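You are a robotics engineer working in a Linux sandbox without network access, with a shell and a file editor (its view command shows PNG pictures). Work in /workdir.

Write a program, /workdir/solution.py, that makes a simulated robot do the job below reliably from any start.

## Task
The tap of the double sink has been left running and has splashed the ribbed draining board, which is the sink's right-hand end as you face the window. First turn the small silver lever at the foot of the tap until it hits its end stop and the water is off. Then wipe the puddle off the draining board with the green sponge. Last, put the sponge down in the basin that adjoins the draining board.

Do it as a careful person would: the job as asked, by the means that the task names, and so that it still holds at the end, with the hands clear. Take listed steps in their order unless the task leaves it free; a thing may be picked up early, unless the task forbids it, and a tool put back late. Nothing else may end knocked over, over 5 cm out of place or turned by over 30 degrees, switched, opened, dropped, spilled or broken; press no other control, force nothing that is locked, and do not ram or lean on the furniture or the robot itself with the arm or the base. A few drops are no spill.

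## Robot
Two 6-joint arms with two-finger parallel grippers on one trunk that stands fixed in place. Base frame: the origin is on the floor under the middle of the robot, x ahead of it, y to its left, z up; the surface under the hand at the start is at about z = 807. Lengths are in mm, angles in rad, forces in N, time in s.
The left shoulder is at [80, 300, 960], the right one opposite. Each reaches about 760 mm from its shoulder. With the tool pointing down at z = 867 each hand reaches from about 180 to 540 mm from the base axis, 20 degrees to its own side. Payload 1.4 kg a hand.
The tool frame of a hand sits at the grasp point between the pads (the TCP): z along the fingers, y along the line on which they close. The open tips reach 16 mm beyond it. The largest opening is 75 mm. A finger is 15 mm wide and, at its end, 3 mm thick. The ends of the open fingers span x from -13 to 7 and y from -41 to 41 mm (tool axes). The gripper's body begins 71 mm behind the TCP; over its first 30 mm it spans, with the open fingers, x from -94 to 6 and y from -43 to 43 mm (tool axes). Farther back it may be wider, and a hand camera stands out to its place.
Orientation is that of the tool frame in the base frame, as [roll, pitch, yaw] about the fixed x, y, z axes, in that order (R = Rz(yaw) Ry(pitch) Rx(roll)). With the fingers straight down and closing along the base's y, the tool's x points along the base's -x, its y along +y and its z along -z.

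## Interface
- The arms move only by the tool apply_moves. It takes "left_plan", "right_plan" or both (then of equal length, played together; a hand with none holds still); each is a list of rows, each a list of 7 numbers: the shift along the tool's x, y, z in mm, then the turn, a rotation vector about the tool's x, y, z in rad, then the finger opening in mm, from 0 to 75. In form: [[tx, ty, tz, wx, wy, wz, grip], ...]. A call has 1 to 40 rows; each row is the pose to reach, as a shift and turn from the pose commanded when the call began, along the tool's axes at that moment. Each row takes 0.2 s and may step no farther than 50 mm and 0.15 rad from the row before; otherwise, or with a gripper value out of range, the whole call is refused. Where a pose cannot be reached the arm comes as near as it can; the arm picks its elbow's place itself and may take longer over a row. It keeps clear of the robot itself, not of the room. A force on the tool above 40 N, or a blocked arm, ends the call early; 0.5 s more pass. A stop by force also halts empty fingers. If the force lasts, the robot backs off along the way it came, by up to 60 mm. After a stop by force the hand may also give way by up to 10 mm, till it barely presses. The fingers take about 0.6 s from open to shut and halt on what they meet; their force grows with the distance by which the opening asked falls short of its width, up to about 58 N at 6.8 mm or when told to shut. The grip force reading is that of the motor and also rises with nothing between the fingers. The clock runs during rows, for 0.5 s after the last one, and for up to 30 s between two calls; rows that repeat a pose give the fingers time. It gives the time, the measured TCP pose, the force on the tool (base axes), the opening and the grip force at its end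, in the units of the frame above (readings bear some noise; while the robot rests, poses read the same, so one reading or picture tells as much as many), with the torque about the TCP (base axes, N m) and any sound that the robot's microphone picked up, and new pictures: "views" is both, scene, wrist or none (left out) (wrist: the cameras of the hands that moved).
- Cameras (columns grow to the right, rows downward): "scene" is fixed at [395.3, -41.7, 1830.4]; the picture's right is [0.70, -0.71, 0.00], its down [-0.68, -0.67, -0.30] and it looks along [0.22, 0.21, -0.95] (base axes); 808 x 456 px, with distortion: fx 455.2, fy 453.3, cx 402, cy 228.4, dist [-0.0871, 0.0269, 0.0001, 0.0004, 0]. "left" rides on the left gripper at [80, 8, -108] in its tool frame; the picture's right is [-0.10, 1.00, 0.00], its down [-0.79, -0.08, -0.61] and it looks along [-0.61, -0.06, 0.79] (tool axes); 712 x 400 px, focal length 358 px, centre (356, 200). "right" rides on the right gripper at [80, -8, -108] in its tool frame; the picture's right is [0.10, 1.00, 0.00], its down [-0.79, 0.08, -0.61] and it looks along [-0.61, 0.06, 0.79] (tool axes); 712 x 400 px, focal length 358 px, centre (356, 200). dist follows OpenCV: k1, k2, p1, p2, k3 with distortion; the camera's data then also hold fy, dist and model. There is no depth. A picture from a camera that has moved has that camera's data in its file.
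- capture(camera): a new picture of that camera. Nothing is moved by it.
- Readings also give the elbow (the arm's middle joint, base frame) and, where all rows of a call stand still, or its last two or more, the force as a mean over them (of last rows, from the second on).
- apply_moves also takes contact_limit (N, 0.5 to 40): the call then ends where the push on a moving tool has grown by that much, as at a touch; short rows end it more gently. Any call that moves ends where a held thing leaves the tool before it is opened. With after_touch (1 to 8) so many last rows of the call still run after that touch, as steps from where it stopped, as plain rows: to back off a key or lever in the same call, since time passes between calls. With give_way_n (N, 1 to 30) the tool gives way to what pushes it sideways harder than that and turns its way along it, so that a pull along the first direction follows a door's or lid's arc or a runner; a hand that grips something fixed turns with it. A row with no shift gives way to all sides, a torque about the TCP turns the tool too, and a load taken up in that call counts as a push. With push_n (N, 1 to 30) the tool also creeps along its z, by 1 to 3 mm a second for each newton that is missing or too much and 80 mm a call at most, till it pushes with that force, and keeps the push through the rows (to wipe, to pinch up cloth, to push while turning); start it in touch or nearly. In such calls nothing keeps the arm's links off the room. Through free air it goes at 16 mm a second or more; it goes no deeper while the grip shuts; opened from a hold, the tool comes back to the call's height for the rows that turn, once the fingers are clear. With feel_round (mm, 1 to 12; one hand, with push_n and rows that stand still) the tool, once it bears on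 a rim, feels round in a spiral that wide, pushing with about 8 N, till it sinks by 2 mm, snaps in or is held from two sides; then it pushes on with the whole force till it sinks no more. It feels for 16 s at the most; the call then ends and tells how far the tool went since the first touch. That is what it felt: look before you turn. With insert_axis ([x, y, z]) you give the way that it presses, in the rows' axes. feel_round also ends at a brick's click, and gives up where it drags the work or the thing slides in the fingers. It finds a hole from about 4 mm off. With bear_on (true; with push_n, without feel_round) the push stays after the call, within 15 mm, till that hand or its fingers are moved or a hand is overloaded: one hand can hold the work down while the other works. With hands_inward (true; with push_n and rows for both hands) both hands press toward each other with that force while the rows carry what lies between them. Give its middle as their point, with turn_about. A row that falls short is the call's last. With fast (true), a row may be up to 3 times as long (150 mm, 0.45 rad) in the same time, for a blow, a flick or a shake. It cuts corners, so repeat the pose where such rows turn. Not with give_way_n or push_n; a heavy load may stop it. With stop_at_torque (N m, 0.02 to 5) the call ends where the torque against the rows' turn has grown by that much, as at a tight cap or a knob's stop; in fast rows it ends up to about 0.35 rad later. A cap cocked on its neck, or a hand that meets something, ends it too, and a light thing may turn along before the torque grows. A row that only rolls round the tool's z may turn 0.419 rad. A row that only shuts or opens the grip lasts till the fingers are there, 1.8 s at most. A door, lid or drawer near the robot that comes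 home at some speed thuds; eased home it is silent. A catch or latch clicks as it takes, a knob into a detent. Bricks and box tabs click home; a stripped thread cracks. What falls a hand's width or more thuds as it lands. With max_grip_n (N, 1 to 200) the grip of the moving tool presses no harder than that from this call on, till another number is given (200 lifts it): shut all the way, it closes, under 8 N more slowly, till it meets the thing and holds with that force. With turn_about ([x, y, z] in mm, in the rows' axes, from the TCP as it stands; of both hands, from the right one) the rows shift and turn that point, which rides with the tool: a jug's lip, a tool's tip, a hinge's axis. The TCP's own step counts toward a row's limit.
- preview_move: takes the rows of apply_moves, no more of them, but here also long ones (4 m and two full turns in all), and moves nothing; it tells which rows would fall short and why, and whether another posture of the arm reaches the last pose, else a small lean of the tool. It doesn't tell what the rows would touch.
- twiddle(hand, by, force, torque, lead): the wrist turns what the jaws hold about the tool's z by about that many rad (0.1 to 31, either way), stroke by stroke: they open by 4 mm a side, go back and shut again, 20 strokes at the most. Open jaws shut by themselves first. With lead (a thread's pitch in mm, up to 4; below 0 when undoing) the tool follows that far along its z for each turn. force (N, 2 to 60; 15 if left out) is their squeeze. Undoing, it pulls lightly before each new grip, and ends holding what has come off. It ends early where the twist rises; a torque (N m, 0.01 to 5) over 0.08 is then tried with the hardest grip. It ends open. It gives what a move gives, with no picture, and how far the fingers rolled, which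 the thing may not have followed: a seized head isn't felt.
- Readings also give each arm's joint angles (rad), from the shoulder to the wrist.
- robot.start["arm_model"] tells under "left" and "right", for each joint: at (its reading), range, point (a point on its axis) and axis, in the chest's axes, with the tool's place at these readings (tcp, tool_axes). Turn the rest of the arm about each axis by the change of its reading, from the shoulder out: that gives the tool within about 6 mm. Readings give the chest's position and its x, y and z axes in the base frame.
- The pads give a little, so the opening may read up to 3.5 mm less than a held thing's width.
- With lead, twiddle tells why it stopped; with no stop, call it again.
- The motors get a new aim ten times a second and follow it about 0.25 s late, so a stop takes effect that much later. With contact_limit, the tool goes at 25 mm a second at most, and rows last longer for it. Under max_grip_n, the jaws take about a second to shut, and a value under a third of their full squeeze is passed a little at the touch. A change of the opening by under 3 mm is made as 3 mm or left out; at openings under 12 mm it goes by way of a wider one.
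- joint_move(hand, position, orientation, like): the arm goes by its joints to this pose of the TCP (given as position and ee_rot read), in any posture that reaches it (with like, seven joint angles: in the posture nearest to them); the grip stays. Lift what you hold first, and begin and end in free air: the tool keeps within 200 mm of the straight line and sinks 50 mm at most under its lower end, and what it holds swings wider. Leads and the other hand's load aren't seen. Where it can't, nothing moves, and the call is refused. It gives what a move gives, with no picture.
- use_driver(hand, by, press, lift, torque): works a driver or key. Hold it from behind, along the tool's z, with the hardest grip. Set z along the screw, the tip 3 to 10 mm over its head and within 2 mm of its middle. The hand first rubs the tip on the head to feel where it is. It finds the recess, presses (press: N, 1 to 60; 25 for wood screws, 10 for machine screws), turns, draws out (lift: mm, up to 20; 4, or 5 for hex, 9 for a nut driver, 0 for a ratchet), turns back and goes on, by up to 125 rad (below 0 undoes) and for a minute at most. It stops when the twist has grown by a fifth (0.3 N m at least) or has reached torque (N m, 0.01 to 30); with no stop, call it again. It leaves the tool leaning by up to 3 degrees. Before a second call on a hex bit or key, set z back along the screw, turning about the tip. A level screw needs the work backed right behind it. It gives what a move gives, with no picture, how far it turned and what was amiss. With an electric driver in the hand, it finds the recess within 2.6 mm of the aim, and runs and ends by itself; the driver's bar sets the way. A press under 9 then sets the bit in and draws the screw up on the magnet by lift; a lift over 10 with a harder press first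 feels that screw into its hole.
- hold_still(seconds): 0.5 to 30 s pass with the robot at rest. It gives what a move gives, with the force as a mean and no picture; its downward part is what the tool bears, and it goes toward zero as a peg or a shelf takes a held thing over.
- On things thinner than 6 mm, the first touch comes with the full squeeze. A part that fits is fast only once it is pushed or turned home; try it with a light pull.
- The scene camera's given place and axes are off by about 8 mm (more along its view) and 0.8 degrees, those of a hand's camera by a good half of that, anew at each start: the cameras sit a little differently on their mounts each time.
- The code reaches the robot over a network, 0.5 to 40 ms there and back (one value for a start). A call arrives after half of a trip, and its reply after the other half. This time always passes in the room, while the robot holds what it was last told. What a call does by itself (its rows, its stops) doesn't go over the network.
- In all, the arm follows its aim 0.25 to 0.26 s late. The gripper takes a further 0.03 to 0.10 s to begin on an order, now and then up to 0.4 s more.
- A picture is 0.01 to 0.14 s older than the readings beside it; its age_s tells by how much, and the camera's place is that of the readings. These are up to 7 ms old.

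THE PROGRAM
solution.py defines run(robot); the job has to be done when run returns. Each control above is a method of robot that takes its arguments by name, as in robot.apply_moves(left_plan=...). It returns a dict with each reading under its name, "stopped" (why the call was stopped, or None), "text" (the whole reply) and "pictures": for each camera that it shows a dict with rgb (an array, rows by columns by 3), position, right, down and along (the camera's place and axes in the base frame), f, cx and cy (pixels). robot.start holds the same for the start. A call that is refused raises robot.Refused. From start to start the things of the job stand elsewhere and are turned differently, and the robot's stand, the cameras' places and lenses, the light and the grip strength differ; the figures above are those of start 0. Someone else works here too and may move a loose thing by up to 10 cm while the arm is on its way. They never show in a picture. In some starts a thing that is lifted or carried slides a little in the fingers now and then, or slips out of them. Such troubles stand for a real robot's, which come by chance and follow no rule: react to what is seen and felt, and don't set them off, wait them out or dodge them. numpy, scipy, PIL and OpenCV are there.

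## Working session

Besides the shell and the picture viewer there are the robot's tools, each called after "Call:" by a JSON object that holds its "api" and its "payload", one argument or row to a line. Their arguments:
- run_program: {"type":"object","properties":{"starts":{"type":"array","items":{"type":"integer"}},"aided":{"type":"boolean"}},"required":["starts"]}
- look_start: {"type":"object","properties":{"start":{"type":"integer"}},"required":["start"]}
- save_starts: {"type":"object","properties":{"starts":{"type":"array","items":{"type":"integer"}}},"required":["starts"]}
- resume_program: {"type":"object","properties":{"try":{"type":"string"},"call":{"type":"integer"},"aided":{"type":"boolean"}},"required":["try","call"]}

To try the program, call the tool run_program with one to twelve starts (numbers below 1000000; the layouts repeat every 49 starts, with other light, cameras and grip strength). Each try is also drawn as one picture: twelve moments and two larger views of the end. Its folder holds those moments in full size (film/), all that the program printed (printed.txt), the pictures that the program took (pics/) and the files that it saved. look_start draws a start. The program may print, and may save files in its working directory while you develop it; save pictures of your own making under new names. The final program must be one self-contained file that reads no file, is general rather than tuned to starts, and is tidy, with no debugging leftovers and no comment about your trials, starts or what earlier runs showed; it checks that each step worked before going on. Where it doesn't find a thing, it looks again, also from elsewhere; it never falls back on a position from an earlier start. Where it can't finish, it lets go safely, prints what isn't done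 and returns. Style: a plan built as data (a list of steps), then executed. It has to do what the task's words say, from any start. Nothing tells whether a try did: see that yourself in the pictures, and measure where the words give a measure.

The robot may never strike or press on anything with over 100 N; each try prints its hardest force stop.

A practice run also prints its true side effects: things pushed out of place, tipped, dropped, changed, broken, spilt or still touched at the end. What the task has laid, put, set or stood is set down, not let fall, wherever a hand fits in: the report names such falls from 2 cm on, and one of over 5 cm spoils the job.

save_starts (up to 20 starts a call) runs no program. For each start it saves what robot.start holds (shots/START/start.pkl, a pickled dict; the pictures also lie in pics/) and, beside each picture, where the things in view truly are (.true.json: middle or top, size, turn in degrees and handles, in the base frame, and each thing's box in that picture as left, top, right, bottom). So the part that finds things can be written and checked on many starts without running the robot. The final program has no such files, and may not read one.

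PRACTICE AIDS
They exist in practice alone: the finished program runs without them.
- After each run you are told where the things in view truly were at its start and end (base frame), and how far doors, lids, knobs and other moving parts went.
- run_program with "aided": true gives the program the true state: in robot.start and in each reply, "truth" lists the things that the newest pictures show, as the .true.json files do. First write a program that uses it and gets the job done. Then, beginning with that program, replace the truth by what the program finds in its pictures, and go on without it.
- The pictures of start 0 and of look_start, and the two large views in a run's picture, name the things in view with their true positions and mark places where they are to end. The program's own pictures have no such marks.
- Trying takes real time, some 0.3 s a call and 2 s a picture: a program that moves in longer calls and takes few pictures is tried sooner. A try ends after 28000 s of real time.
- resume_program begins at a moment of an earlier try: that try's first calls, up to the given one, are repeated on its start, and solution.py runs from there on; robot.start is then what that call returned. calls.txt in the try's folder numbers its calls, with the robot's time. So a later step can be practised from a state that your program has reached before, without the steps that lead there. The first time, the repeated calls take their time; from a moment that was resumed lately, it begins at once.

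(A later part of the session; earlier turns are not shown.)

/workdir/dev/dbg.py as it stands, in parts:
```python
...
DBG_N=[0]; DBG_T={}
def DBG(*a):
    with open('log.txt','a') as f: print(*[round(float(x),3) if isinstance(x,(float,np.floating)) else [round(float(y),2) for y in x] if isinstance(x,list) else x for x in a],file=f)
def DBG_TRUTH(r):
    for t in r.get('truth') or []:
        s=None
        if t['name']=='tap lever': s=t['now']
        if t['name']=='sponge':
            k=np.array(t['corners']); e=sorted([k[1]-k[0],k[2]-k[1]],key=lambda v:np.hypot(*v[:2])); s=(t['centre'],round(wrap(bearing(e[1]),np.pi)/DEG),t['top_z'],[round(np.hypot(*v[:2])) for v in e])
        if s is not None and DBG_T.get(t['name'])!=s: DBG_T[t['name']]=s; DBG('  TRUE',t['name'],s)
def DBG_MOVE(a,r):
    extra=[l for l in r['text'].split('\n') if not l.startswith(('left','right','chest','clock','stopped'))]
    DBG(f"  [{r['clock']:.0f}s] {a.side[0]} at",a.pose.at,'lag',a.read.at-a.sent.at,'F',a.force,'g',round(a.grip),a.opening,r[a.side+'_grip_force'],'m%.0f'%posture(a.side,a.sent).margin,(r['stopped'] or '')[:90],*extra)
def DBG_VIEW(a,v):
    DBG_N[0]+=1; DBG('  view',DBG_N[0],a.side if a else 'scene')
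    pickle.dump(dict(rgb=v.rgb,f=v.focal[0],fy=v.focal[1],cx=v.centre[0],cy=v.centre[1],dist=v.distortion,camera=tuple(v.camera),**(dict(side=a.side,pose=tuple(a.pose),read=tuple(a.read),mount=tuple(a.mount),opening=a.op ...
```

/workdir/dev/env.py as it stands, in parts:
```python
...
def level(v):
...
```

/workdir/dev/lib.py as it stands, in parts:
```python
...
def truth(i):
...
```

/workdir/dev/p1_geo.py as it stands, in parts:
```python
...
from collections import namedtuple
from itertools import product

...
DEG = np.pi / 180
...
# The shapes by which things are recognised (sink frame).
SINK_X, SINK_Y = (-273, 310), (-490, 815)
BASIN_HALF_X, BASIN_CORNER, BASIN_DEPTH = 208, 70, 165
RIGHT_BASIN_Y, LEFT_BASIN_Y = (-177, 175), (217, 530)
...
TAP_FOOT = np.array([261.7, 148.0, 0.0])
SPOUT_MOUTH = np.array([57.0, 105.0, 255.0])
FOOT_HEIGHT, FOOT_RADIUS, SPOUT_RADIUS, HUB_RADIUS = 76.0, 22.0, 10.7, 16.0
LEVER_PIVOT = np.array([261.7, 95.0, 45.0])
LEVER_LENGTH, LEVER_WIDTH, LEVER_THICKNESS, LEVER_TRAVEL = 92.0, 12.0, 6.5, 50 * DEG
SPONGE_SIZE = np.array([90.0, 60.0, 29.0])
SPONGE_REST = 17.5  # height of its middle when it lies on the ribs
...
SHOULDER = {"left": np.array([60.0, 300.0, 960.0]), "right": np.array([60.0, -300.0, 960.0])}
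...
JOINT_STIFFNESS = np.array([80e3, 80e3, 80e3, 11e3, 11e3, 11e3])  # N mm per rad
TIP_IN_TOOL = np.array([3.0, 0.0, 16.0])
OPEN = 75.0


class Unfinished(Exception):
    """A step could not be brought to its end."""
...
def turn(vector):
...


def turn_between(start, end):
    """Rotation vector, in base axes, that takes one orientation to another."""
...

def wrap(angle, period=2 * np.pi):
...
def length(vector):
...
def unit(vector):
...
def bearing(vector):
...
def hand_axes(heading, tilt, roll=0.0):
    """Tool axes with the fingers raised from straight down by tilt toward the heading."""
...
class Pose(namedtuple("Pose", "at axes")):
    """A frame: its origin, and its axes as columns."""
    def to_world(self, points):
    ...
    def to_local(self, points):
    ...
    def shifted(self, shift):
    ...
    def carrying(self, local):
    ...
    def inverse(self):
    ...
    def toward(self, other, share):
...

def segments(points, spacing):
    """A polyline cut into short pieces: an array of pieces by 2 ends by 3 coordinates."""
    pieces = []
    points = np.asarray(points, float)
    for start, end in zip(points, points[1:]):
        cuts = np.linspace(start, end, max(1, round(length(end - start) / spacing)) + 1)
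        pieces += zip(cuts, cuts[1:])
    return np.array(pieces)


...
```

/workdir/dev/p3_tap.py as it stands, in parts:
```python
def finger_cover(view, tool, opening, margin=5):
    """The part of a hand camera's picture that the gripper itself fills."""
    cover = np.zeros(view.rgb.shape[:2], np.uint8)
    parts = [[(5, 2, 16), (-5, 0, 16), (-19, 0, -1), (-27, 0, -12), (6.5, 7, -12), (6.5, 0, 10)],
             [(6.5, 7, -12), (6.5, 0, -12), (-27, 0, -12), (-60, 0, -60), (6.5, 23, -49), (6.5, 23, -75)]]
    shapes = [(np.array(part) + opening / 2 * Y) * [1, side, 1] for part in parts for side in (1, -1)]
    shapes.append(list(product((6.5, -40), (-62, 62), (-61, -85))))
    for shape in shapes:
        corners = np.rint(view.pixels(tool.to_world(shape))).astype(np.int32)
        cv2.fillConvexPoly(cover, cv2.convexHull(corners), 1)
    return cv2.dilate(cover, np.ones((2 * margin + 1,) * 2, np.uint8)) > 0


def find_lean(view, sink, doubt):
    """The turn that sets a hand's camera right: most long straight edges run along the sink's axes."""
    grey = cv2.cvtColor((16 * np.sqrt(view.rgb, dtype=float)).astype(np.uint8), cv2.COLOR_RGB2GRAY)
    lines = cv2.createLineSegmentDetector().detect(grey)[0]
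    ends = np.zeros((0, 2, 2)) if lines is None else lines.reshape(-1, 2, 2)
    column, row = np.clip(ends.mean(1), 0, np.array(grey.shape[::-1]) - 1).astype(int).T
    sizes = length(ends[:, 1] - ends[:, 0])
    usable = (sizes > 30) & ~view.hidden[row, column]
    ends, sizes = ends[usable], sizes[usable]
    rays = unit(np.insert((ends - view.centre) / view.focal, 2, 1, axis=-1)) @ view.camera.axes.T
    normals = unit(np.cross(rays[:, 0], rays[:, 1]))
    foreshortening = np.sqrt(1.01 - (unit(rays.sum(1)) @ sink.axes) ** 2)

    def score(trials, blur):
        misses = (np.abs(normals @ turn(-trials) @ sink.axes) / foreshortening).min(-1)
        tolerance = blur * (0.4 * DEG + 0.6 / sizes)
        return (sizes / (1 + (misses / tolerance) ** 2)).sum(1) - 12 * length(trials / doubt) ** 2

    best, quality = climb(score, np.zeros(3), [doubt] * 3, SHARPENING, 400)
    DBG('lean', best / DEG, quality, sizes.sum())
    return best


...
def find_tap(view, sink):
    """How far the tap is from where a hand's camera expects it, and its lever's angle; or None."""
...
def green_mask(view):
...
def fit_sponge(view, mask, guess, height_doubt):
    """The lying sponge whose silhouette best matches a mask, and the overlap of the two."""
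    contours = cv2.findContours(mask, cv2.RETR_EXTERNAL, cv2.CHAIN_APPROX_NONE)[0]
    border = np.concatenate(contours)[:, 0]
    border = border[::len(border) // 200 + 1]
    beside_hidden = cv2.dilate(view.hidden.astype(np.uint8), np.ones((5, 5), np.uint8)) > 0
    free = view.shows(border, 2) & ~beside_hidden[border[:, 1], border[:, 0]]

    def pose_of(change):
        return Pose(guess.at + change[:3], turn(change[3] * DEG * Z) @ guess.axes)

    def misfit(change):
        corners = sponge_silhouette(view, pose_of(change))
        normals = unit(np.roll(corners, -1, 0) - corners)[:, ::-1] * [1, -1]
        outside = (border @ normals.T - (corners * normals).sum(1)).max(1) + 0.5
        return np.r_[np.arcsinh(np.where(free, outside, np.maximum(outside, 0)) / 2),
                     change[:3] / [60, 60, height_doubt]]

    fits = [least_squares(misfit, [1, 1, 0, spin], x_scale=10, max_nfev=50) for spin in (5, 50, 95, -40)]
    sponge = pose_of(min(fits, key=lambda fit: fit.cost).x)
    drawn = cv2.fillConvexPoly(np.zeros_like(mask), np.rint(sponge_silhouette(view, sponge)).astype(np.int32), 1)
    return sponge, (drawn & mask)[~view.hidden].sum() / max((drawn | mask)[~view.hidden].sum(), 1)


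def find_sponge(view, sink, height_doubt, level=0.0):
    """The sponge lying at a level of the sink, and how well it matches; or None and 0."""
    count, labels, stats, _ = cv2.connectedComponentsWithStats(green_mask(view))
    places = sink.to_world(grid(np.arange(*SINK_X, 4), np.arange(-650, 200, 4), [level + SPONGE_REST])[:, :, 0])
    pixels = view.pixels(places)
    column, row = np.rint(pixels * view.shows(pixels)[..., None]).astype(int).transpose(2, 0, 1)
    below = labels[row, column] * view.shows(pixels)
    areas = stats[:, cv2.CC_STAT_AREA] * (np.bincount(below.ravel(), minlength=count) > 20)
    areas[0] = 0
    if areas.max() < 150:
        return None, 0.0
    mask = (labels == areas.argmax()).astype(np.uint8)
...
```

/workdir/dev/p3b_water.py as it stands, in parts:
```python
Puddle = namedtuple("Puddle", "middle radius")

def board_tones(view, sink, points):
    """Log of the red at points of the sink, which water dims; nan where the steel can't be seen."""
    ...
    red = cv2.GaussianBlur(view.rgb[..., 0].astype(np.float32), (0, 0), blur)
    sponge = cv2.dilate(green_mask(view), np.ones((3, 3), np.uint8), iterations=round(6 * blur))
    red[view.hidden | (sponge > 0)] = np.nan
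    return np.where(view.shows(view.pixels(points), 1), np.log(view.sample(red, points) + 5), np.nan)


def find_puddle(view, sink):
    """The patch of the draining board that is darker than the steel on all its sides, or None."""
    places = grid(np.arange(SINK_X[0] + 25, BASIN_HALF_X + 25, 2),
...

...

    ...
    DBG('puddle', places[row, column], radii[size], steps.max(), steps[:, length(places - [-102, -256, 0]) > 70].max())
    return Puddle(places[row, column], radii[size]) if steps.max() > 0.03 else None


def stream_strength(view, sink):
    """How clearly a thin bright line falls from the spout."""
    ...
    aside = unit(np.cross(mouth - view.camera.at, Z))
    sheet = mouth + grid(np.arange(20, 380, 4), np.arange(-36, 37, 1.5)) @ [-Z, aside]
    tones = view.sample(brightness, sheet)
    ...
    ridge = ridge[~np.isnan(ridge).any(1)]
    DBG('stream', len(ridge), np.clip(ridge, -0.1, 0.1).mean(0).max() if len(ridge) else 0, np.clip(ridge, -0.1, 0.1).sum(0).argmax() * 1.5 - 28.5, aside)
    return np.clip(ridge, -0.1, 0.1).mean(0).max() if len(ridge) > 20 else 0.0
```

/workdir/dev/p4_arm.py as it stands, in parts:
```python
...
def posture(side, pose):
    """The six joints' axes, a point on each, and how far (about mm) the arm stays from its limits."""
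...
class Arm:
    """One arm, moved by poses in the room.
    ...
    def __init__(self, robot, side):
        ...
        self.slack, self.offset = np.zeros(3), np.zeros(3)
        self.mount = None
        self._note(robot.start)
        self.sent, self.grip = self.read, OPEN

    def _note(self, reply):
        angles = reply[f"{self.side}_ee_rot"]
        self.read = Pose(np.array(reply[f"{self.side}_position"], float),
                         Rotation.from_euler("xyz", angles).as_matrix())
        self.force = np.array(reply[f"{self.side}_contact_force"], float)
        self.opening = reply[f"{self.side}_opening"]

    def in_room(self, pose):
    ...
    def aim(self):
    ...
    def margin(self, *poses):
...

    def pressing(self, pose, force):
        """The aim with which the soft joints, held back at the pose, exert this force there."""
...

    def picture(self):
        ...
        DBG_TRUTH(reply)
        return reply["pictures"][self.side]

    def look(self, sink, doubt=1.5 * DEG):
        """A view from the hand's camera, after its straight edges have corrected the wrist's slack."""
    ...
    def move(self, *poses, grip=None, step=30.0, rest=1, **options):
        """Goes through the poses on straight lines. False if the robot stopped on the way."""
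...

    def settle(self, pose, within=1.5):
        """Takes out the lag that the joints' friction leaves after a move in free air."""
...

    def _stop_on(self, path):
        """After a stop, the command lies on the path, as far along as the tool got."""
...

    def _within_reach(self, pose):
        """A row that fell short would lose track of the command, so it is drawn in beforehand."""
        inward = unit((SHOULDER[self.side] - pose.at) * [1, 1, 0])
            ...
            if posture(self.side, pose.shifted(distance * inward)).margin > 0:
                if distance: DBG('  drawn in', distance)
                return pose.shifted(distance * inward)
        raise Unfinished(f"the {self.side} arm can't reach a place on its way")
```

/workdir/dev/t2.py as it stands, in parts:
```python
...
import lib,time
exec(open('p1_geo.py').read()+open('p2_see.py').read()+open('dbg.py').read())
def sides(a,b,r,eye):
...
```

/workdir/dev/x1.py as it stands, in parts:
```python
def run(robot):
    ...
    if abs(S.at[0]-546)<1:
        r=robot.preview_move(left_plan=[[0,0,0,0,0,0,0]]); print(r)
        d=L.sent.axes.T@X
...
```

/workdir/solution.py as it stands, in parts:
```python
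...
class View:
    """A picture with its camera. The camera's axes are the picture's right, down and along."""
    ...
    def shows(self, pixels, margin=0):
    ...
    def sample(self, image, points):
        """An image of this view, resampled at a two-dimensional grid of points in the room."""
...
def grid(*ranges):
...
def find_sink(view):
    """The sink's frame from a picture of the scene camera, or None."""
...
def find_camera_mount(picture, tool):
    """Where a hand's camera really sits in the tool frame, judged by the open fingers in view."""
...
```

```bash
cd /workdir/dev && python - <<'E'
s=open('p1_geo.py').read()
s=s.replace("SPOUT_MOUTH = np.array([57.0, 105.0, 255.0])","SPOUT_MOUTH = np.array([34.0, 99.0, 250.0])")
s=s.replace("BASIN_HALF_X, BASIN_CORNER, BASIN_DEPTH = 208, 70, 165","BASIN_HALF_X, BASIN_CORNER, BASIN_DEPTH, BASIN_TAPER = 208, 70, 165, 0.2")
s=s.replace("""TIP_IN_TOOL = np.array([3.0, 0.0, 16.0])
OPEN = 75.0
""","""TIP_IN_TOOL, PINCH_IN_TOOL = np.array([0.0, 0.0, 16.0]), np.array([-2.0, 0.0, 7.0])
HAND_CORNERS = np.array(list(product((68, 92), (-20, 20), (-96, -120)))  # camera
                        + list(product((6, -94), (-43, 43), (-71, -190))))  # body and wrist
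OPEN = 75.0

# How the work is done.
LEVER_GRIP_RADIUS = 83.0
SPONGE_GRIP = 40.0
WIPE_FORCE, DRAG_FORCE, LAY_FORCE, MOST_LEVER_FORCE = 5.0, 2.5, 2.0, 26.0  # N
SPONGE_FRICTION = 0.6
BOARD_X, BOARD_Y = (-200, 170), (-440, -235)  # where the sponge's middle lies safely on the board
""")
s=s.replace('''def segments(points''','''def lying(at, heading):
    return Pose(np.asarray(at, float), turn(heading * Z))


def segments(points''')
open('p1_geo.py','w').write(s)

s=open('p3_tap.py').read()
s=s.replace("""    usable = (sizes > 30) & ~view.hidden[row, column]""","""    usable = (sizes > 30) & ~(view.hidden | widened(green_mask(view), 8))[row, column]""")
s=s.replace("def finger_cover(view, tool, opening, margin=5):",'''def widened(mask, by):
    return cv2.dilate(mask.astype(np.uint8), np.ones((2 * by + 1,) * 2, np.uint8)) > 0


def finger_cover(view, tool, opening):''')
s=s.replace("return cv2.dilate(cover, np.ones((2 * margin + 1,) * 2, np.uint8)) > 0","return widened(cover, 5)")
s=s.replace("""    beside_hidden = cv2.dilate(view.hidden.astype(np.uint8), np.ones((5, 5), np.uint8)) > 0
    free = view.shows(border, 2) & ~beside_hidden[""","""    free = view.shows(border, 2) & ~widened(view.hidden, 2)[""")
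open('p3_tap.py','w').write(s)

s=open('p3b_water.py').read()
s=s.replace('''Puddle = namedtuple("Puddle", "middle radius")''','''Puddle = namedtuple("Puddle", "middle radius contrast")''')
s=s.replace("""    sponge = cv2.dilate(green_mask(view), np.ones((3, 3), np.uint8), iterations=round(6 * blur))
    red[view.hidden | (sponge > 0)] = np.nan
""","""    red[view.hidden | widened(green_mask(view), round(6 * blur))] = np.nan
""")
s=s.replace('''darker than the steel on all its sides, or None."""''','''most clearly darker than the steel on all its sides."""''')
s=s.replace("return Puddle(places[row, column], radii[size]) if steps.max() > 0.03 else None",'''return Puddle(places[row, column], radii[size], steps.max())


def wet_places(view, sink, puddle):
    """The points, 2 mm apart, where the puddle still lies; None if the view can't tell."""
    along, across = (np.arange(-half, half + 1, 2) for half in (puddle.radius + 16, puddle.radius + 8))
    places = puddle.middle + grid(across, along, [0])[:, :, 0]
    tones = board_tones(view, sink, places)
    dimming = np.linspace(tones[:, :3].mean(1), tones[:, -3:].mean(1), len(along)).T - tones
    wet = cv2.morphologyEx((dimming > 0.07).astype(np.uint8), cv2.MORPH_OPEN, np.ones((5, 5), np.uint8))
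    DBG('wet', int(4 * wet.sum()), 'nan', np.isnan(dimming).mean(), 'glare', (tones > np.log(256)).mean())
    return places[wet > 0] if (np.isnan(dimming) | (tones > np.log(256))).mean() < 0.1 else None''')
s=s.replace("np.arange(-36, 37, 1.5)","np.arange(-21, 22, 1.5)").replace("* 1.5 - 28.5, aside)","* 1.5 - 13.5 if len(ridge) else 0)")
open('p3b_water.py','w').write(s)

s=open('p4_arm.py').read()
s=s.replace("""        self.force = np.array(reply[f"{self.side}_contact_force"], float)
        self.opening = reply[f"{self.side}_opening"]
""","""        self.opening, self.squeeze = reply[f"{self.side}_opening"], reply[f"{self.side}_grip_force"]
""")
a=s.index('    def settle('); b=s.index('    def _stop_on(')
s=s[:a]+'''    def ease_to(self, goal):
        """Arrives in ever shorter legs, each of which allows for the lag that friction left in the last."""
        start, lag = self.pose, np.zeros(3)
        for share in (0.5, 0.8, 1.0, 1.0):
            if not self.move(Pose(start.toward(goal, share).at + lag, goal.axes), step=10):
                return False
            lag = self.sent.at - self.read.at
            if length(goal.at - self.pose.at) < 2.5 or length(lag) > 25:
                break
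        return True

    def bear_down(self, pose, force):
        """Lowers the hand till something carries the force. Gives the pose at that height, or None."""
        self.ease_to(pose)
        for _ in range(4):
            self.move(self.pressing(pose, -force * Z), step=8)
            sunk = pose.at[2] - self.pose.at[2]
            pose = pose.shifted(-sunk * Z)
            if sunk < 4:
                return pose
        return None

    def slide(self, start, shift, force):
        """Moves the sponge under the hand sideways while bearing down on it."""
        push = force * (SPONGE_FRICTION * unit(shift) - Z)
        return self.move(*(self.pressing(start.shifted(share * shift), push) for share in np.linspace(0, 1, 4)), step=9)

    def back_off(self, distance):
        self.move(self.aim.shifted(-distance * self.aim.axes[:, 2]), step=15)

    def cover(self, view):
        """The part of another camera's picture that this arm fills."""
        cover = np.zeros(view.rgb.shape[:2], np.uint8)
        joints = posture(self.side, self.read).points[1:5] + self.offset
        chain = segments(np.vstack([joints, self.pose.to_world([(-44, 0, -80), (-20, 0, -40)])]), 20)
        for centre, radius in [(point, 62) for point in chain[:, 1]] + [(self.pose.to_world(self.mount.at), 30)]:
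            depth = view.camera.to_local(centre)[2]
            if depth > radius:
                cv2.circle(cover, np.rint(view.pixels(centre)).astype(int).tolist(),
                           round(radius * view.focal[0] / depth), 1, -1)
        return cover > 0

'''+s[b:]
s=s.replace('''    def pressing(self''','''    def outward(self, point):
        return bearing(point - self.offset - SHOULDER[self.side])

    def pressing(self''')
s=s.replace("                if distance: DBG('  drawn in', distance)\n","                DBG_IF(distance > 3, '  drawn in', distance)\n")
s=s.replace("        self.mount = None\n        self._note(robot.start)\n        self.sent, self.grip = self.read, OPEN\n",
"        self._note(robot.start)\n        self.sent, self.grip = self.read, OPEN\n        self.mount = find_camera_mount(robot.start[\"pictures\"][side], self.read)\n")
open('p4_arm.py','w').write(s)
s=open('dbg.py').read()
s=s.replace("'F',a.force","'F',np.array(r[a.side+'_contact_force'])")+"def DBG_IF(c,*a):\n    if c: DBG(*a)\n"
open('dbg.py','w').write(s)
E
cat > p5_job.py <<'E'
# ---------------------------------------------------------------- the robot at the sink

Hold = namedtuple("Hold", "arm tool")  # the tool's pose is in the sponge's frame
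Drag = namedtuple("Drag", "hold shift")

PARKED = {"left": Pose(np.array([340.0, 340.0, 1000.0]), hand_axes(0, 58 * DEG)),
          "right": Pose(np.array([340.0, -400.0, 1000.0]), hand_axes(0, 58 * DEG))}
GRASPS = [Pose(np.array([-back, 0, 16 * np.cos(tilt * DEG) - 6]), hand_axes(0, tilt * DEG))
          for back, tilt in ((0, 30), (0, 38), (0, 18), (4, 44), (0, 5), (14, 44))]


class Job:
    """What is known about the sink and the sponge, and the moves that several steps share."""

    def __init__(self, robot):
        self.robot = robot
        self.arms = self.left, self.right = Arm(robot, "left"), Arm(robot, "right")
        self.sink = self.puddle = self.hold = None
        self.lever_stopped = self.wiped = False

    # Moving about

    def at_sink(self, x, y, z, heading, tilt):
        return self.sink.carrying(Pose(np.array([x, y, z], float), hand_axes(heading * DEG, tilt * DEG)))

    def on_board(self, point):
        x, y, _ = self.sink.to_local(point)
        return BOARD_X[0] <= x <= BOARD_X[1] and BOARD_Y[0] <= y <= BOARD_Y[1]

    def is_clear(self, pose):
        """Whether the hand's body and camera keep off the board, the basin's walls and the spout."""
        corners = self.sink.to_local(pose.to_world(HAND_CORNERS))
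        heights = corners[:, 2]
        beyond = np.abs(corners[:, :2]) - [BASIN_HALF_X, RIGHT_BASIN_Y[1]] + BASIN_CORNER
        from_wall = BASIN_CORNER - length(np.maximum(beyond, 0)) + BASIN_TAPER * heights
        free = (heights > 10) | (heights > 10 - BASIN_DEPTH) & (from_wall > 25)
        from_spout = length((corners[:, None] - np.linspace(SPOUT_MOUTH, TAP_FOOT, 8))[..., :2])
        return free.all() and from_spout.min() > 50

    def fits(self, arm, *poses, spare=8):
        return all(self.is_clear(pose) and arm.margin(pose) > spare for pose in poses)

    def travel(self, arm, goal, **options):
        """Up till the hand is clear of all that lies on the board, across, and down to the goal."""
        def raised(pose):
            lowest = pose.to_world(np.vstack([HAND_CORNERS, TIP_IN_TOOL]))[:, 2].min()
            return pose.shifted(max(self.sink.at[2] + (42 if self.hold else 55) - lowest, 0) * Z)

        return arm.move(raised(arm.aim), raised(goal), goal, step=20 if self.hold else 30, **options)

    def park(self, *arms):
        for arm in arms:
            if length(arm.sent.at - PARKED[arm.side].at) > 5:
                self.travel(arm, arm.in_room(PARKED[arm.side]), grip=OPEN)

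    # Looking

    def scene_view(self):
        reply = self.robot.capture(camera="scene")
        view = View(reply["pictures"]["scene"])
        view.hidden = self.left.cover(view) | self.right.cover(view)
        DBG_TRUTH(reply)
        DBG_VIEW(None, view)
        return view

    def viewpoint(self, arm, target):
        """A pose, as steep as can be, from which the target shows above the fingers; or None."""
        for tilt, distance in product((10, 20, 30, 40), (320, 380, 450)):
            axes = hand_axes(arm.outward(target), tilt * DEG)
            pose = Pose(target - axes @ (arm.mount.at + distance * turn(-25 * DEG * Y) @ Z), axes)
            if pose.at[2] > self.sink.at[2] + 80 and self.fits(arm, pose):
                return pose
        return None

    def views_of(self, *targets):
        """The scene camera's view, then each free hand's views of the targets (sink frame)."""
        free = [arm for arm in self.arms if not self.hold or arm is not self.hold.arm]
        self.park(*free)
        yield self.scene_view()
        for target, arm in product(self.sink.to_world(targets), free):
            pose = self.viewpoint(arm, target)
            if pose:
                self.park(*(other for other in free if other is not arm))
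                self.travel(arm, pose)
                view = arm.look(self.sink)
                view.hidden |= self.other(arm).cover(view)
                yield view

    def other(self, arm):
        return self.left if arm is self.right else self.right

    def locate_sponge(self):
        best, best_match = None, 0.6
        for view in self.views_of((-80, -330, 0), (0, 0, -BASIN_DEPTH), (100, -330, 0), (0, -550, 0)):
            sponge, match = find_sponge(view, self.sink, 1)
            DBG('sponge', sponge and self.sink.to_local(sponge.at), sponge and sponge.heading / DEG, match)
            if match > best_match:
                best, best_match = sponge, match
            if match > 0.8:
                break
        if not best:
            raise Unfinished("the sponge is nowhere to be seen")
        return best

    def home_in(self, hold, sponge, lift=0.0):
        """Brings the hand close to its place on the sponge and corrects the arm by what its camera sees.

        Gives the sponge's pose, or None if it no longer lies there.
        """
        arm = hold.arm
        self.park(self.other(arm))
        for back, doubt, most in ((110, 2.5 * DEG, 50), (55, 1.5 * DEG, 20)):
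            hover = sponge.carrying(hold.tool)
            hover = hover.shifted(lift * Z - back * hover.axes[:, 2])
            if not (self.travel(arm, hover, grip=OPEN) if back > 100 else arm.move(hover, step=15)):
                return None
            seen, match = find_sponge(arm.look(self.sink, doubt), self.sink, 15, sponge)
            DBG('  hand sees', seen and seen.at - sponge.at, seen and wrap(seen.heading - sponge.heading, np.pi) / DEG, match)
            if match < 0.75 or not alike(seen, sponge, most):
                return None
            if length(seen.at - sponge.at) > 8:
                witness, match = find_sponge(self.scene_view(), self.sink, 1, sponge)
                DBG('  witness', witness and witness.at - sponge.at, match)
                if match > 0.85 and not alike(witness, sponge, 15):
                    return None
            arm.offset = arm.offset + sponge.at - seen.at
            sponge = Pose(sponge.at, turn(wrap(seen.heading - sponge.heading, np.pi) * Z) @ sponge.axes)
        return sponge

    def has_sponge(self):
        """Whether the sponge is still felt and seen between the fingers. If not, they open."""
        if self.hold:
            arm = self.hold.arm
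            view = arm.look(self.sink, 0)
            between = arm.pose.to_world(grid(np.arange(-5, 16, 2), np.arange(-10, 11, 2), [5])[:, :, 0])
            DBG('  holding?', arm.squeeze, view.sample(green_mask(view), between).mean())
            if arm.squeeze < 1.5 or view.sample(green_mask(view), between).mean() < 0.4:
                self.hold = None
                arm.move(arm.pose, grip=OPEN, rest=2)
                arm.back_off(50)
        return self.hold is not None

    # Handling the sponge

    def grasps(self, sponge, spare=8):
        """The holds by which the sponge can be taken, each with the sponge's frame turned to suit it."""
        for tool, arm, end in product(GRASPS, self.arms, (0, np.pi)):
            frame = lying(sponge.at, sponge.heading + end)
            if (abs(wrap(frame.heading - arm.outward(sponge.at))) < 100 * DEG
                    and self.fits(arm, frame.carrying(tool), spare=spare)):
                yield Hold(arm, tool), frame

    def take(self, hold, sponge):
        DBG('TAKE', hold.arm.side, hold.tool.at, np.arccos(-hold.tool.axes[2, 2]) / DEG, wrap(sponge.heading - hold.arm.outward(sponge.at)) / DEG)
        sponge = self.home_in(hold, sponge)
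        if sponge and hold.arm.ease_to(sponge.carrying(hold.tool)):
            hold.arm.move(grip=SPONGE_GRIP, rest=4, max_grip_n=200)
            self.hold = hold
            DBG_LOOK(self, hold.arm)
            hold.arm.move(hold.arm.aim.shifted(40 * Z), step=12)

    def lay(self, place):
        """Sets the sponge down and lets go. False if it was lost or didn't come to rest."""
        arm, goal = self.hold.arm, place.carrying(self.hold.tool)
        DBG('LAY', arm.side, self.sink.to_local(place.at), place.heading / DEG)
        self.park(self.other(arm))
        self.travel(arm, goal.shifted(30 * Z))
        if not self.has_sponge() or not arm.bear_down(goal.shifted(-3 * Z), LAY_FORCE):
            return False
        DBG_LOOK(self, arm)
        arm.move(Pose(arm.pose.at, goal.axes), step=10)
        arm.move(grip=OPEN, rest=3)
        self.hold = None
        arm.back_off(60)
        DBG_LOOK(self, arm)
        return True

    def handover_place(self, serves):
        """The nearest place on the board from which the sponge can be taken by a hold that serves."""
        arm, tool = self.hold
        spots = self.sink.to_world(grid(np.linspace(*BOARD_X, 9), np.linspace(*BOARD_Y, 5), [SPONGE_REST]).reshape(-1, 3))
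        for spare, spot in product((35, 15), sorted(spots, key=lambda spot: length(spot - arm.pose.at))):
            for swerve in (0, 25, -25, 50, -50, 75, -75):
                place = lying(spot, arm.outward(spot) + swerve * DEG)
                if self.fits(arm, place.carrying(tool), spare=15) and any(
                        serves(hold) for hold, _ in self.grasps(place, spare)):
                    return place
        raise Unfinished("no hand can take the sponge to where it is needed")

    def plan_drag(self, sponge):
        """The shortest pull that brings the sponge into a hand's reach.

        A fingertip bears on its trailing edge, so that it slides rather than rolls over. The hand
        lies on its side, which keeps its camera off the board and lets it reach farther.
        """
        pulls = []
        for tilt, swerve, arm in product((48, 55, 61, 66), (0, 20, -20, 40, -40, 60, -60, 80, -80), self.arms):
            outward = arm.outward(sponge.at)
            way = -turn((outward + swerve * DEG) * Z) @ X
            behind = 1 / (np.abs(way @ sponge.axes) / (SPONGE_SIZE / 2 - 9)).max()
            tip = sponge.at - behind * way + (np.abs(sponge.axes[2]) @ SPONGE_SIZE / 2 - 2) * Z
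            axes = hand_axes(outward, tilt * DEG, (85 if arm is self.left else -85) * DEG)
            pose = Pose(tip - axes @ TIP_IN_TOOL, axes)
            if self.fits(arm, pose) and not any(other is arm and way @ known > 0.99 for other, known, _ in pulls):
                pulls.append((arm, way, pose))
        for distance, (arm, way, pose) in product(range(50, 400, 25), pulls):
            end = sponge.shifted(distance * way)
            if self.on_board(end.at) and self.fits(arm, pose.shifted(distance * way)) and any(self.grasps(end, 28)):
                return Drag(Hold(arm, sponge.inverse().carrying(pose)), distance * way)
        raise Unfinished("the sponge lies out of reach")

    def drag(self, sponge):
        hold, shift = self.plan_drag(sponge)
        DBG('DRAG', hold.arm.side, shift, np.arccos(-hold.tool.axes[2, 2]) / DEG)
        sponge = self.home_in(hold, sponge, lift=20)
        if not sponge:
            return
        arm, top = hold.arm, sponge.carrying(hold.tool)
        arm.move(top.shifted(30 * Z), grip=0, rest=2, step=15)
        pose = arm.bear_down(top, DRAG_FORCE)
        legs = round(length(shift) / 35)
        for leg in range(legs if pose else 0):
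            DBG_LOOK(self, arm)
            if not arm.slide(pose.shifted(leg / legs * shift), shift / legs, DRAG_FORCE) or arm.pose.at[2] < pose.at[2] - 14:
                break
        DBG_LOOK(self, arm)
        arm.move(Pose(arm.pose.at + 45 * Z, top.axes), step=10)

    def fetch(self, serves, prefers=bool):
        """Gets the sponge into a hold that serves, pulling it closer or changing hands if need be."""
        for _ in range(10):
            if self.has_sponge():
                if serves(self.hold):
                    return
                self.lay(self.handover_place(serves))
                continue
            sponge = self.locate_sponge()
            grasps = sorted(self.grasps(sponge), key=lambda grasp: (not serves(grasp[0]), not prefers(grasp[0])))
            if grasps:
                self.take(*grasps[0])
            else:
                self.drag(sponge)
        raise Unfinished("the sponge could not be taken")

    def lanes(self, hold):
        """Tool poses at the start of strokes along the ribs that cover the puddle, with the stroke; or None."""
        middle, radius, _ = self.puddle
        heading = hold.arm.outward(self.sink.to_world(middle))
        first, last = middle[1] - radius - 20, min(middle[1] + radius + 10, RIGHT_BASIN_Y[0] - 22)
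        xs = middle[0] + np.linspace(-1, 1, int(radius / 20) + 1) * (radius - 10)
        starts = [lying(self.sink.to_world([x, first, SPONGE_REST]), heading).carrying(hold.tool) for x in xs]
        stroke = (last - first) * self.sink.axes[:, 1]
        return (starts, stroke) if self.fits(hold.arm, *starts, *(start.shifted(stroke) for start in starts)) else None

    def basin_place(self, hold):
        """Where the sponge can be laid on the basin's floor from this hold, or None."""
        for y, x in product((-40, -10, -60), (50, 20, 80, -10, -40, -70)):
            spot = self.sink.to_world([x, y, SPONGE_SIZE[2] / 2 - BASIN_DEPTH])
            place = lying(spot, hold.arm.outward(spot))
            pose = place.carrying(hold.tool)
            if self.fits(hold.arm, pose, spare=12) and self.fits(hold.arm, pose.shifted((BASIN_DEPTH + 35) * Z), spare=0):
                return place
        return None


# ---------------------------------------------------------------- the steps

def survey(job):
    """Lifts both hands, finds the sink, and lets each hand's camera find its bearings."""
    job.sink = find_sink(View(job.robot.capture(camera="scene")["pictures"]["scene"]))
    DBG_N[1:] = [tuple(job.sink)]
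    for arm in job.arms:
        arm.move(arm.aim.shifted(30 * Z), arm.in_room(PARKED[arm.side]))
        arm.mount = arm.mount or find_camera_mount(arm.picture(), arm.read)
        if job.sink and arm.mount:
            arm.look(job.sink, 4 * DEG)


def surveyed(job):
    return job.sink and job.left.mount and job.right.mount


def look_at_tap(job, *stations):
    """The lever's angle as seen from the last station that shows it, or None. Each look corrects the arm."""
    arm, angle = job.left, None
    for station in stations:
        arm.move(job.at_sink(*station), grip=50)
        found = find_tap(arm.look(job.sink), job.sink)
        if found:
            arm.offset, angle = arm.offset - found[0], found[1]
        elif angle is None:
            return None
    return angle


def turn_lever(job):
    """Pinches the lever's end and leads it down its arc, with just the force that keeps it going."""
    arm, sink = job.left, job.sink
    arm.move(job.at_sink(-90, 0, 115, 10, 58))
    if not any(look_at_tap(job, station) is not None for station in TAP_STATIONS):
        return
    angle = np.clip(look_at_tap(job, CLOSE_TO_TAP) or LEVER_TRAVEL, 0, LEVER_TRAVEL)
    job.right.offset = arm.offset

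    def on_lever(angle, axes):
        pinch = LEVER_PIVOT - LEVER_GRIP_RADIUS * turn(angle * Y) @ X
        return sink.carrying(Pose(pinch - axes @ PINCH_IN_TOOL, axes))

    # Coming from the right keeps the hand out of the running water.
    choices = [hand_axes(heading * DEG, tilt * DEG) for heading in (20, 14, 8, 0) for tilt in (78, 84, 90, 96)]
    axes = max(choices, key=lambda axes: min(arm.margin(on_lever(angle, axes)), 8))
    grasp = on_lever(angle, axes)
    arm.move(grasp.shifted(-45 * grasp.axes[:, 2]), step=15, grip=42)
    arm.ease_to(grasp)
    arm.move(grip=0, rest=5, max_grip_n=30)
    DBG_LOOK(job, arm)
    trim = arm.pose.at - grasp.at
    force, stalls = 3.0, 0
    while arm.opening > 6 and force < MOST_LEVER_FORCE and stalls < 3:
        ahead = max(angle - 6 * DEG, 0)
        push = -force * sink.axes @ turn(ahead * Y) @ Z
        if not arm.move(arm.pressing(on_lever(ahead, axes).shifted(trim), push), step=12, rest=0):
            break
        spoke = sink.to_local(arm.pose.to_world(PINCH_IN_TOOL) - trim) - LEVER_PIVOT
        angle, before = np.arctan2(spoke[2], -spoke[0]), angle
        DBG('lever', force, angle / DEG)
        if before - angle < 3 * DEG:
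            stalls += angle + HAND_FLEX * force < 8 * DEG
            force += 1.3
        else:
            stalls = 0
    job.lever_stopped = stalls == 3
    DBG_LOOK(job, arm)
    arm.move(arm.pose, step=20)
    arm.move(grip=42, rest=2)
    arm.back_off(45)


def water_is_off(job):
    angle = look_at_tap(job, (110, 50, 80, 20, 68))
    job.left.move(job.at_sink(-90, 0, 115, 10, 58))
    job.park(job.left)
    running = stream_strength(job.scene_view(), job.sink) > 0.035
    return job.lever_stopped and not running and (angle is None or angle < 25 * DEG)


def seek_puddle(job):
    for view in job.views_of((-90, -300, 0), (90, -330, 0)):
        puddle = find_puddle(view, job.sink)
        if not job.puddle or puddle.contrast > job.puddle.contrast:
            job.puddle = puddle
        if puddle.contrast > 0.1:
            break


def puddle_is_found(job):
    return job.puddle.contrast > 0.05


def take_sponge(job):
    job.fetch(job.lanes, prefers=job.basin_place)


def wipe(job):
    take_sponge(job)
    arm, (starts, stroke) = job.hold.arm, job.lanes(job.hold)
    job.park(job.other(arm))
    job.wiped = False
    for start in starts:
        job.travel(arm, start.shifted(25 * Z))
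        pose = job.has_sponge() and arm.bear_down(start, WIPE_FORCE)
        if not (pose and arm.slide(pose, stroke, WIPE_FORCE) and arm.slide(pose.shifted(stroke), -stroke, WIPE_FORCE)):
            return
        DBG_LOOK(job, arm)
        arm.move(Pose(arm.pose.at + 25 * Z, start.axes), step=12)
    job.wiped = True


def board_is_dry(job):
    """Holds the sponge aside and looks. What is left of the puddle is the next thing to wipe."""
    if not (job.has_sponge() and job.wiped):
        return False
    arm, tool = job.hold
    for x in (-120, -180, -240):
        spot = job.sink.to_world([x, -470, SPONGE_REST] if arm is job.right else [-240, x + 200, SPONGE_REST])
        aside = lying(spot, arm.outward(spot)).carrying(tool).shifted(30 * Z)
        if job.fits(arm, aside):
            job.travel(arm, aside)
            break
    for view in job.views_of(job.puddle.middle):
        wet = wet_places(view, job.sink, job.puddle)
        if wet is not None and len(wet) > 50:
            job.puddle = job.puddle._replace(middle=wet.mean(0))
            return False
        if wet is not None:
            break
    return True


def lay_in_basin(job):
    job.fetch(job.basin_place)
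    job.lay(job.basin_place(job.hold))


def sponge_is_in_basin(job):
    return not job.has_sponge() and job.sink.to_local(job.locate_sponge().at)[2] < -BASIN_DEPTH / 2


def withdraw(job):
    job.park(*job.arms)


def hands_are_clear(job):
    return all(length(arm.read.at - PARKED[arm.side].at) < 40 for arm in job.arms)


Step = namedtuple("Step", "name act check tries")

PLAN = [
    Step("find the sink", survey, surveyed, 3),
    Step("turn the tap off", turn_lever, water_is_off, 3),
    Step("find the puddle", seek_puddle, puddle_is_found, 2),
    Step("take the sponge", take_sponge, Job.has_sponge, 2),
    Step("wipe the draining board", wipe, board_is_dry, 4),
    Step("put the sponge in the basin", lay_in_basin, sponge_is_in_basin, 3),
    Step("take the hands away", withdraw, hands_are_clear, 2),
]


def let_go(job):
    """Sets down what is still held, if it can, and takes the hands away."""
    if job.hold:
        job.lay(job.basin_place(job.hold) or job.handover_place(bool))
    if job.sink and not job.hold:
        withdraw(job)


def run(robot):
    job = Job(robot)
    for index, step in enumerate(PLAN):
        try:
            for _ in range(step.tries):
                DBG('STEP', step.name)
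                step.act(job)
                if step.check(job):
                    break
            else:
                raise Unfinished("its check kept failing")
        except (Unfinished, robot.Refused) as trouble:
            print(f"Could not {step.name}: {trouble}.")
            print("Not done:", ", ".join(rest.name for rest in PLAN[index:]))
            with suppress(Unfinished, robot.Refused):
                let_go(job)
            return
    print("The tap is off, the board is wiped and the sponge lies in the basin.")
E
python - <<'E'
s=open('/workdir/dev/p1_geo.py').read()
s=s.replace("from itertools","from contextlib import suppress\nfrom itertools")
s=s.replace("LEVER_GRIP_RADIUS = 83.0\n","""TAP_STATIONS = [(20, 0, 100, 20, 62), (50, -10, 85, 25, 66), (-20, 0, 130, 15, 56)]  # x, y, z, heading, tilt
CLOSE_TO_TAP = (130, 55, 100, 20, 70)
LEVER_GRIP_RADIUS = 83.0
HAND_FLEX = 1.0 * DEG  # of the lever's angle for each N, which the motors don't sense
""")
open('/workdir/dev/p1_geo.py','w').write(s)
s=open('/workdir/dev/p3_tap.py').read()
a=s.index('def find_sponge(')
s=s[:a]+'''def resting_places():
    """Where the sponge's middle can be when it lies on the sink, in its right basin or on the counter."""
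    places = grid(np.arange(*SINK_X, 4), np.arange(SINK_Y[0] - 200, LEFT_BASIN_Y[0], 4), [SPONGE_REST]).reshape(-1, 3)
    places[(np.abs(places[:, :2]) < [BASIN_HALF_X, RIGHT_BASIN_Y[1]]).all(1), 2] -= BASIN_DEPTH
    places[places[:, 1] < SINK_Y[0], 2] -= COUNTER_DROP
    return places


def find_sponge(view, sink, height_doubt, expected=None):
    """The sponge's pose and how well it matches; or None and 0."""
    count, labels, stats, middles = cv2.connectedComponentsWithStats(green_mask(view))
    places = sink.to_world(resting_places())
    places = places[view.shows(view.pixels(places))]
    pixels = view.pixels(places)
    over = labels[tuple(np.rint(pixels).astype(int).T[::-1])]
    areas = stats[:, cv2.CC_STAT_AREA] * (np.bincount(over, minlength=count) > 20)
    areas[0] = 0
    fits = [(None, 0.0)]
    for label in np.argsort(-areas)[:2]:
        if areas[label] < max(150, 0.2 * areas.max()):
            break
        levels = [places[(over == label) & (places[:, 2] == z)] for z in np.unique(places[over == label, 2])]
        guesses = [expected] if expected else [Pose(level.mean(0), sink.axes) for level in levels]
        fits += [fit_sponge(view, (labels == label).astype(np.uint8), guess, height_doubt) for guess in guesses]
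    return max(fits, key=lambda fit: fit[1])


'''
s=s.replace("count, labels, stats, middles =","count, labels, stats, _ =")
open('/workdir/dev/p3_tap.py','w').write(s)
s=open('/workdir/dev/p1_geo.py').read()
s=s.replace("SINK_X, SINK_Y = (-273, 310), (-490, 815)","SINK_X, SINK_Y, COUNTER_DROP = (-273, 310), (-490, 815), 30")
open('/workdir/dev/p1_geo.py','w').write(s)
E
ls p[0-9]*.py; cat > mk.sh <<'E'
cd /workdir/dev; python - <<'P'
import glob
open('../solution.py','w').write(''.join(open(f).read() for f in sorted(glob.glob('p[0-9]*.py')))+open('dbg.py').read())
P
E
cat > fake.py <<'E'
# kinematic stand-in for the robot, to exercise the planner on many layouts
from env import *
import env,traceback
L=[]
for n in('DBG_TRUTH','DBG_MOVE','DBG_VIEW','DBG_LOOK'): setattr(env,n,lambda *a:None)
env.DBG=lambda *a:L.append(a)
class Rob:
    class Refused(Exception): pass
    def __init__(s,S,sp):
        s.S,s.sp=S,sp; s.p={c:Pose(np.array([396,y,885.]),hand_axes(0,0)) for c,y in(('left',302),('right',-302))}; s.g={'left':75,'right':75}; s.held=None; s.start=s.rep(); s.start['pictures']={'left':0,'right':0}; s.bad=set()
    def rep(s):
        r={'stopped':None}
        for c in s.p: r.update({c+'_position':s.p[c].at,c+'_ee_rot':Rotation.from_matrix(s.p[c].axes).as_euler('xyz'),c+'_opening':s.g[c],c+'_grip_force':5})
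        return r
    def apply_moves(s,**k):
        c='left' if 'left_plan' in k else 'right'; p0=s.p[c]; last=np.zeros(7)
        for row in k[c+'_plan']:
            assert length(np.array(row[:3])-last[:3])<=50 and length(turn_between(turn(last[3:6]),turn(row[3:6])))<=.15,'step'
            last=np.array(row); s.p[c]=p0.carrying(Pose(np.array(row[:3]),turn(row[3:6]))); s.g[c]=row[6]
            if s.job.sink and not s.job.is_clear(s.p[c]): s.bad.add((c,*((s.S.to_local(s.p[c].at)/50).round()*50).astype(int).tolist()))
        return s.rep()
env.find_camera_mount=lambda p,t:Pose(np.array([80,0,-108.]),np.eye(3))
Arm.bear_down=lambda s,p,f:(s.move(p),p)[1]
def slide(s,a,sh,f):
    if s.grip==0: s.robot.sp=s.robot.sp.shifted(sh)
    [s._within_reach(s.pressing(a.shifted(k*sh),f*(.6*unit(sh)-Z))) for k in(0,1)]
    return s.move(a.shifted(sh))
Arm.slide=slide
def home(s,h,sp,lift=0):
    s.park(s.other(h.arm)); p=sp.carrying(h.tool); s.travel(h.arm,p.shifted(lift*Z-110*p.axes[:,2]),grip=75); h.arm.move(p.shifted(lift*Z-55*p.axes[:,2])); return sp
Job.home_in=home; Job.has_sponge=lambda s:s.hold is not None
Job.locate_sponge=lambda s:(s.park(*s.arms),s.robot.sp)[1]
lay0=Job.lay
def lay(s,p): s.robot.sp=p; return lay0(s,p)
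Job.lay=lay
class V: hidden=False
Job.scene_view=lambda s:V(); Arm.look=lambda s,*a:(L.append(('LOOK',s.side)),V())[1]; Arm.cover=lambda s,v:False; env.wet_places=lambda *a:None
def one(S,sp):
    L.clear(); r=Rob(S,sp); j=r.job=Job(r); t=time.time(); res='ok'
    try:
        for a in j.arms: a.move(a.aim.shifted(30*Z),PARKED[a.side])
        j.sink=S; j.puddle=Puddle(np.array([-105,-255,0.]),46,.1)
        take_sponge(j); wipe(j); board_is_dry(j); lay_in_basin(j); withdraw(j)
    except Exception as e: res='FAIL '+str(e)+' '+'>'.join(f.name for f in traceback.extract_tb(e.__traceback__)[1:])
    return res+' '+' '.join(a[0][0]+a[1][0]+(f'{length(a[2]):.0f}t{a[3]:.0f}' if a[0]=='DRAG' else f'{a[3]:.0f}p{a[4]:.0f}' if a[0]=='TAKE' else '?' if a[0]=='LOOK' else '') for a in L if a[0] in('DRAG','TAKE','LAY','LOOK'))+f' {time.time()-t:.0f}s'+(f' in{max(a[1] for a in L if a[0]=="  drawn in")}' if any(a[0]=='  drawn in' for a in L) else '')+(f' UNCLEAR {sorted(r.bad)[:2]}' if r.bad else '')
def layout(i):
    o,yaw=frame(i); S=lying(o,yaw); t=truth(i)['sponge']; k=np.array(t['corners']); e=max([k[1]-k[0],k[2]-k[1]],key=lambda v:np.hypot(*v[:2]))
    return S,lying([*t['centre'][:2],o[2]+SPONGE_REST],bearing(e))
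if __name__=='__main__':
    print(' | '.join(f'{i} '+one(*layout(i)) for i in list(range(49))+[50,51,52,60,63,65,68,72,75,77,78,79]))
E
echo "def DBG_LOOK(j,a): a.look(j.sink,0)" >> dbg.py; time python fake.py
```

```text
p1_geo.py
p2_see.py
p3_tap.py
p3b_water.py
p4_arm.py
p5_job.py
0 ok Dr50t48 Tl44p19 Lr? Ll 0s | 1 ok Tl44p16 Lr? Ll 0s UNCLEAR [('left', -50, 50, 100)] | 2 ok Tr44p-35 Ll? Lr Tl44p-3 Ll 1s | 3 ok Tl30p-29 Lr? Ll 0s | 4 ok Dr75t48 Tr38p49 Ll? Lr Tl38p22 Ll 1s | 5 FAIL the right arm can't reach a place on its way take_sponge>fetch>take>home>travel>move>_within_reach Tr30p-77 0s in22 | 6 ok Tr30p34 Ll? Lr 0s UNCLEAR [('right', -50, -50, -100), ('right', -50, 0, -100)] | 7 ok Tr44p43 Ll? Lr Tl38p22 Ll 0s | 8 FAIL the right arm can't reach a place on its way take_sponge>fetch>take>home>travel>move>_within_reach Dr150t48 Tr30p82 0s in26 | 9 ok Tr44p-39 Ll? Lr Tl44p18 Ll 1s | 10 ok Tr44p39 Ll? Lr Tl44p-4 Ll 1s | 11 FAIL the sponge lies out of reach take_sponge>fetch>drag>plan_drag  0s | 12 ok Dr50t48 Tr38p34 Ll? Lr Tl38p21 Ll 1s | 13 ok Dl50t48 Tl38p-17 Lr? Ll 0s | 14 FAIL the right arm can't reach a place on its way take_sponge>fetch>take>home>travel>move>_within_reach Dr125t48 Tr30p-73 0s | 15 ok Tr44p0 Ll? Lr 0s UNCLEAR [('right', -50, -50, -150), ('right', -50, -50, -100)] | 16 ok Dl50t48 Tl44p-36 Lr? Ll 0s | 17 ok Dr100t48 Tr38p-51 Ll? Lr Tl44p19 Ll 1s | 18 FAIL the right arm can't reach a place on its way take_sponge>fetch>take>home>travel>move>_within_reach Dr125t48 Tr30p-60 0s | 19 ok Dr125t48 Tr38p50 Ll? Lr Tl44p16 Ll 1s | 20 ok Tl44p-13 Lr? Ll 0s | 21 ok Dr100t55 Tr44p-35 Ll? Lr Tl38p21 Ll 1s | 22 ok Dr50t48 Tr38p-14 Ll? Lr Tl44p-8 Ll 1s | 23 FAIL the right arm can't reach a place on its way take_sponge>fetch>take>home>travel>move>_within_reach Dr75t48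 Tr30p65 0s in20 | 24 FAIL the right arm can't reach a place on its way take_sponge>fetch>take>home>travel>move>_within_reach Dr125t48 Tr44p-72 0s | 25 FAIL the right arm can't reach a place on its way take_sponge>fetch>take>home>travel>move>_within_reach Tr38p69 0s in11 | 26 FAIL the right arm can't reach a place on its way take_sponge>fetch>take>home>travel>move>_within_reach Dr200t66 Tr30p-66 0s | 27 ok Tr44p-28 Ll? Lr Tl38p23 Ll 1s | 28 ok Tl44p31 Lr? Ll 0s | 29 ok Tr30p26 Ll? Lr Tl38p21 Ll 1s | 30 ok Dr75t48 Tr44p-52 Ll? Lr 0s UNCLEAR [('right', 0, -50, -100)] | 31 ok Dr75t48 Tl44p-13 Lr? Ll 0s | 32 ok Tr30p-38 Ll? Lr Tl44p-7 Ll 1s | 33 ok Tr38p-46 Ll? Lr Tl44p18 Ll 1s | 34 ok Dr175t61 Tr38p60 Ll? Lr Tl44p17 Ll 0s in20 | 35 ok Tr30p6 Ll? Lr Tl44p16 Ll 1s | 36 ok Tr30p-24 Ll? Lr Tl44p17 Ll 0s | 37 ok Dr75t48 Tr38p42 Ll? Lr Tl38p22 Ll 1s | 38 ok Tr30p-32 Ll? Lr Tl44p18 Ll 0s | 39 ok Tl44p24 Lr? Ll 0s | 40 FAIL the right arm can't reach a place on its way take_sponge>fetch>take>home>travel>move>_within_reach Dr75t48 Tr30p-63 0s in4 | 41 FAIL the right arm can't reach a place on its way take_sponge>fetch>take>home>travel>move>_within_reach Dr150t48 Tr30p-77 0s | 42 FAIL the right arm can't reach a place on its way take_sponge>fetch>take>home>travel>move>_within_reach Dr50t48 Tr38p61 0s | 43 ok Tr30p-35 Ll? Lr Tl44p20 Ll 1s | 44 ok Dl50t55 Tl44p1 Lr? Ll 0s | 45 ok Tr38p-5 Ll? Lr 0s UNCLEAR [('right', -50, -50, -100), ('right', -50, -50, -50)] | 46 FAIL the right arm can't reach a place on its way take_sponge>fetch>take>home>travel>move>_within_reach Dr100t48 Tr38p80 0s | 47 FAIL the right arm can't reach a place on its way take_sponge>fetch>take>home>travel>move>_within_reach Dr125t48 Tr30p90 0s | 48 FAIL the right arm can't reach a place on its way take_sponge>fetch>take>home>travel>move>_within_reach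 Dr175t48 Tr30p77 0s in21 | 50 ok Dr100t48 Tr44p-33 Ll? Lr Tl38p19 Ll 1s | 51 ok Tr44p-40 Ll? Lr Tl44p22 Ll 0s | 52 ok Tr38p-74 Ll? Lr 0s in17 UNCLEAR [('right', -50, -50, -100), ('right', -50, -50, -50)] | 60 ok Dr50t48 Tr30p54 Ll? Lr 0s in23 | 63 ok Dr100t48 Tl44p-37 Lr? Ll 0s | 65 ok Tl44p-40 Lr? Ll 0s in4 | 68 ok Tr38p60 Ll? Lr 0s in23 UNCLEAR [('right', 0, -50, -100), ('right', 0, -50, -50)] | 72 FAIL the right arm can't reach a place on its way take_sponge>fetch>take>home>travel>move>_within_reach Tr38p69 0s in6 | 75 ok Dl100t55 Tl44p-14 Lr? Ll 0s | 77 ok Tr30p-22 Ll? Lr Tl44p-4 Ll 1s | 78 ok Tr44p26 Ll? Lr 0s UNCLEAR [('right', 0, -50, -100), ('right', 0, -50, -50)] | 79 ok Dr50t48 Tr38p-58 Ll? Lr 0s in8 UNCLEAR [('right', -50, -50, -100), ('right', -50, -50, -50)]
real	0m23.689s
user	0m23.479s
sys	0m0.103s
```

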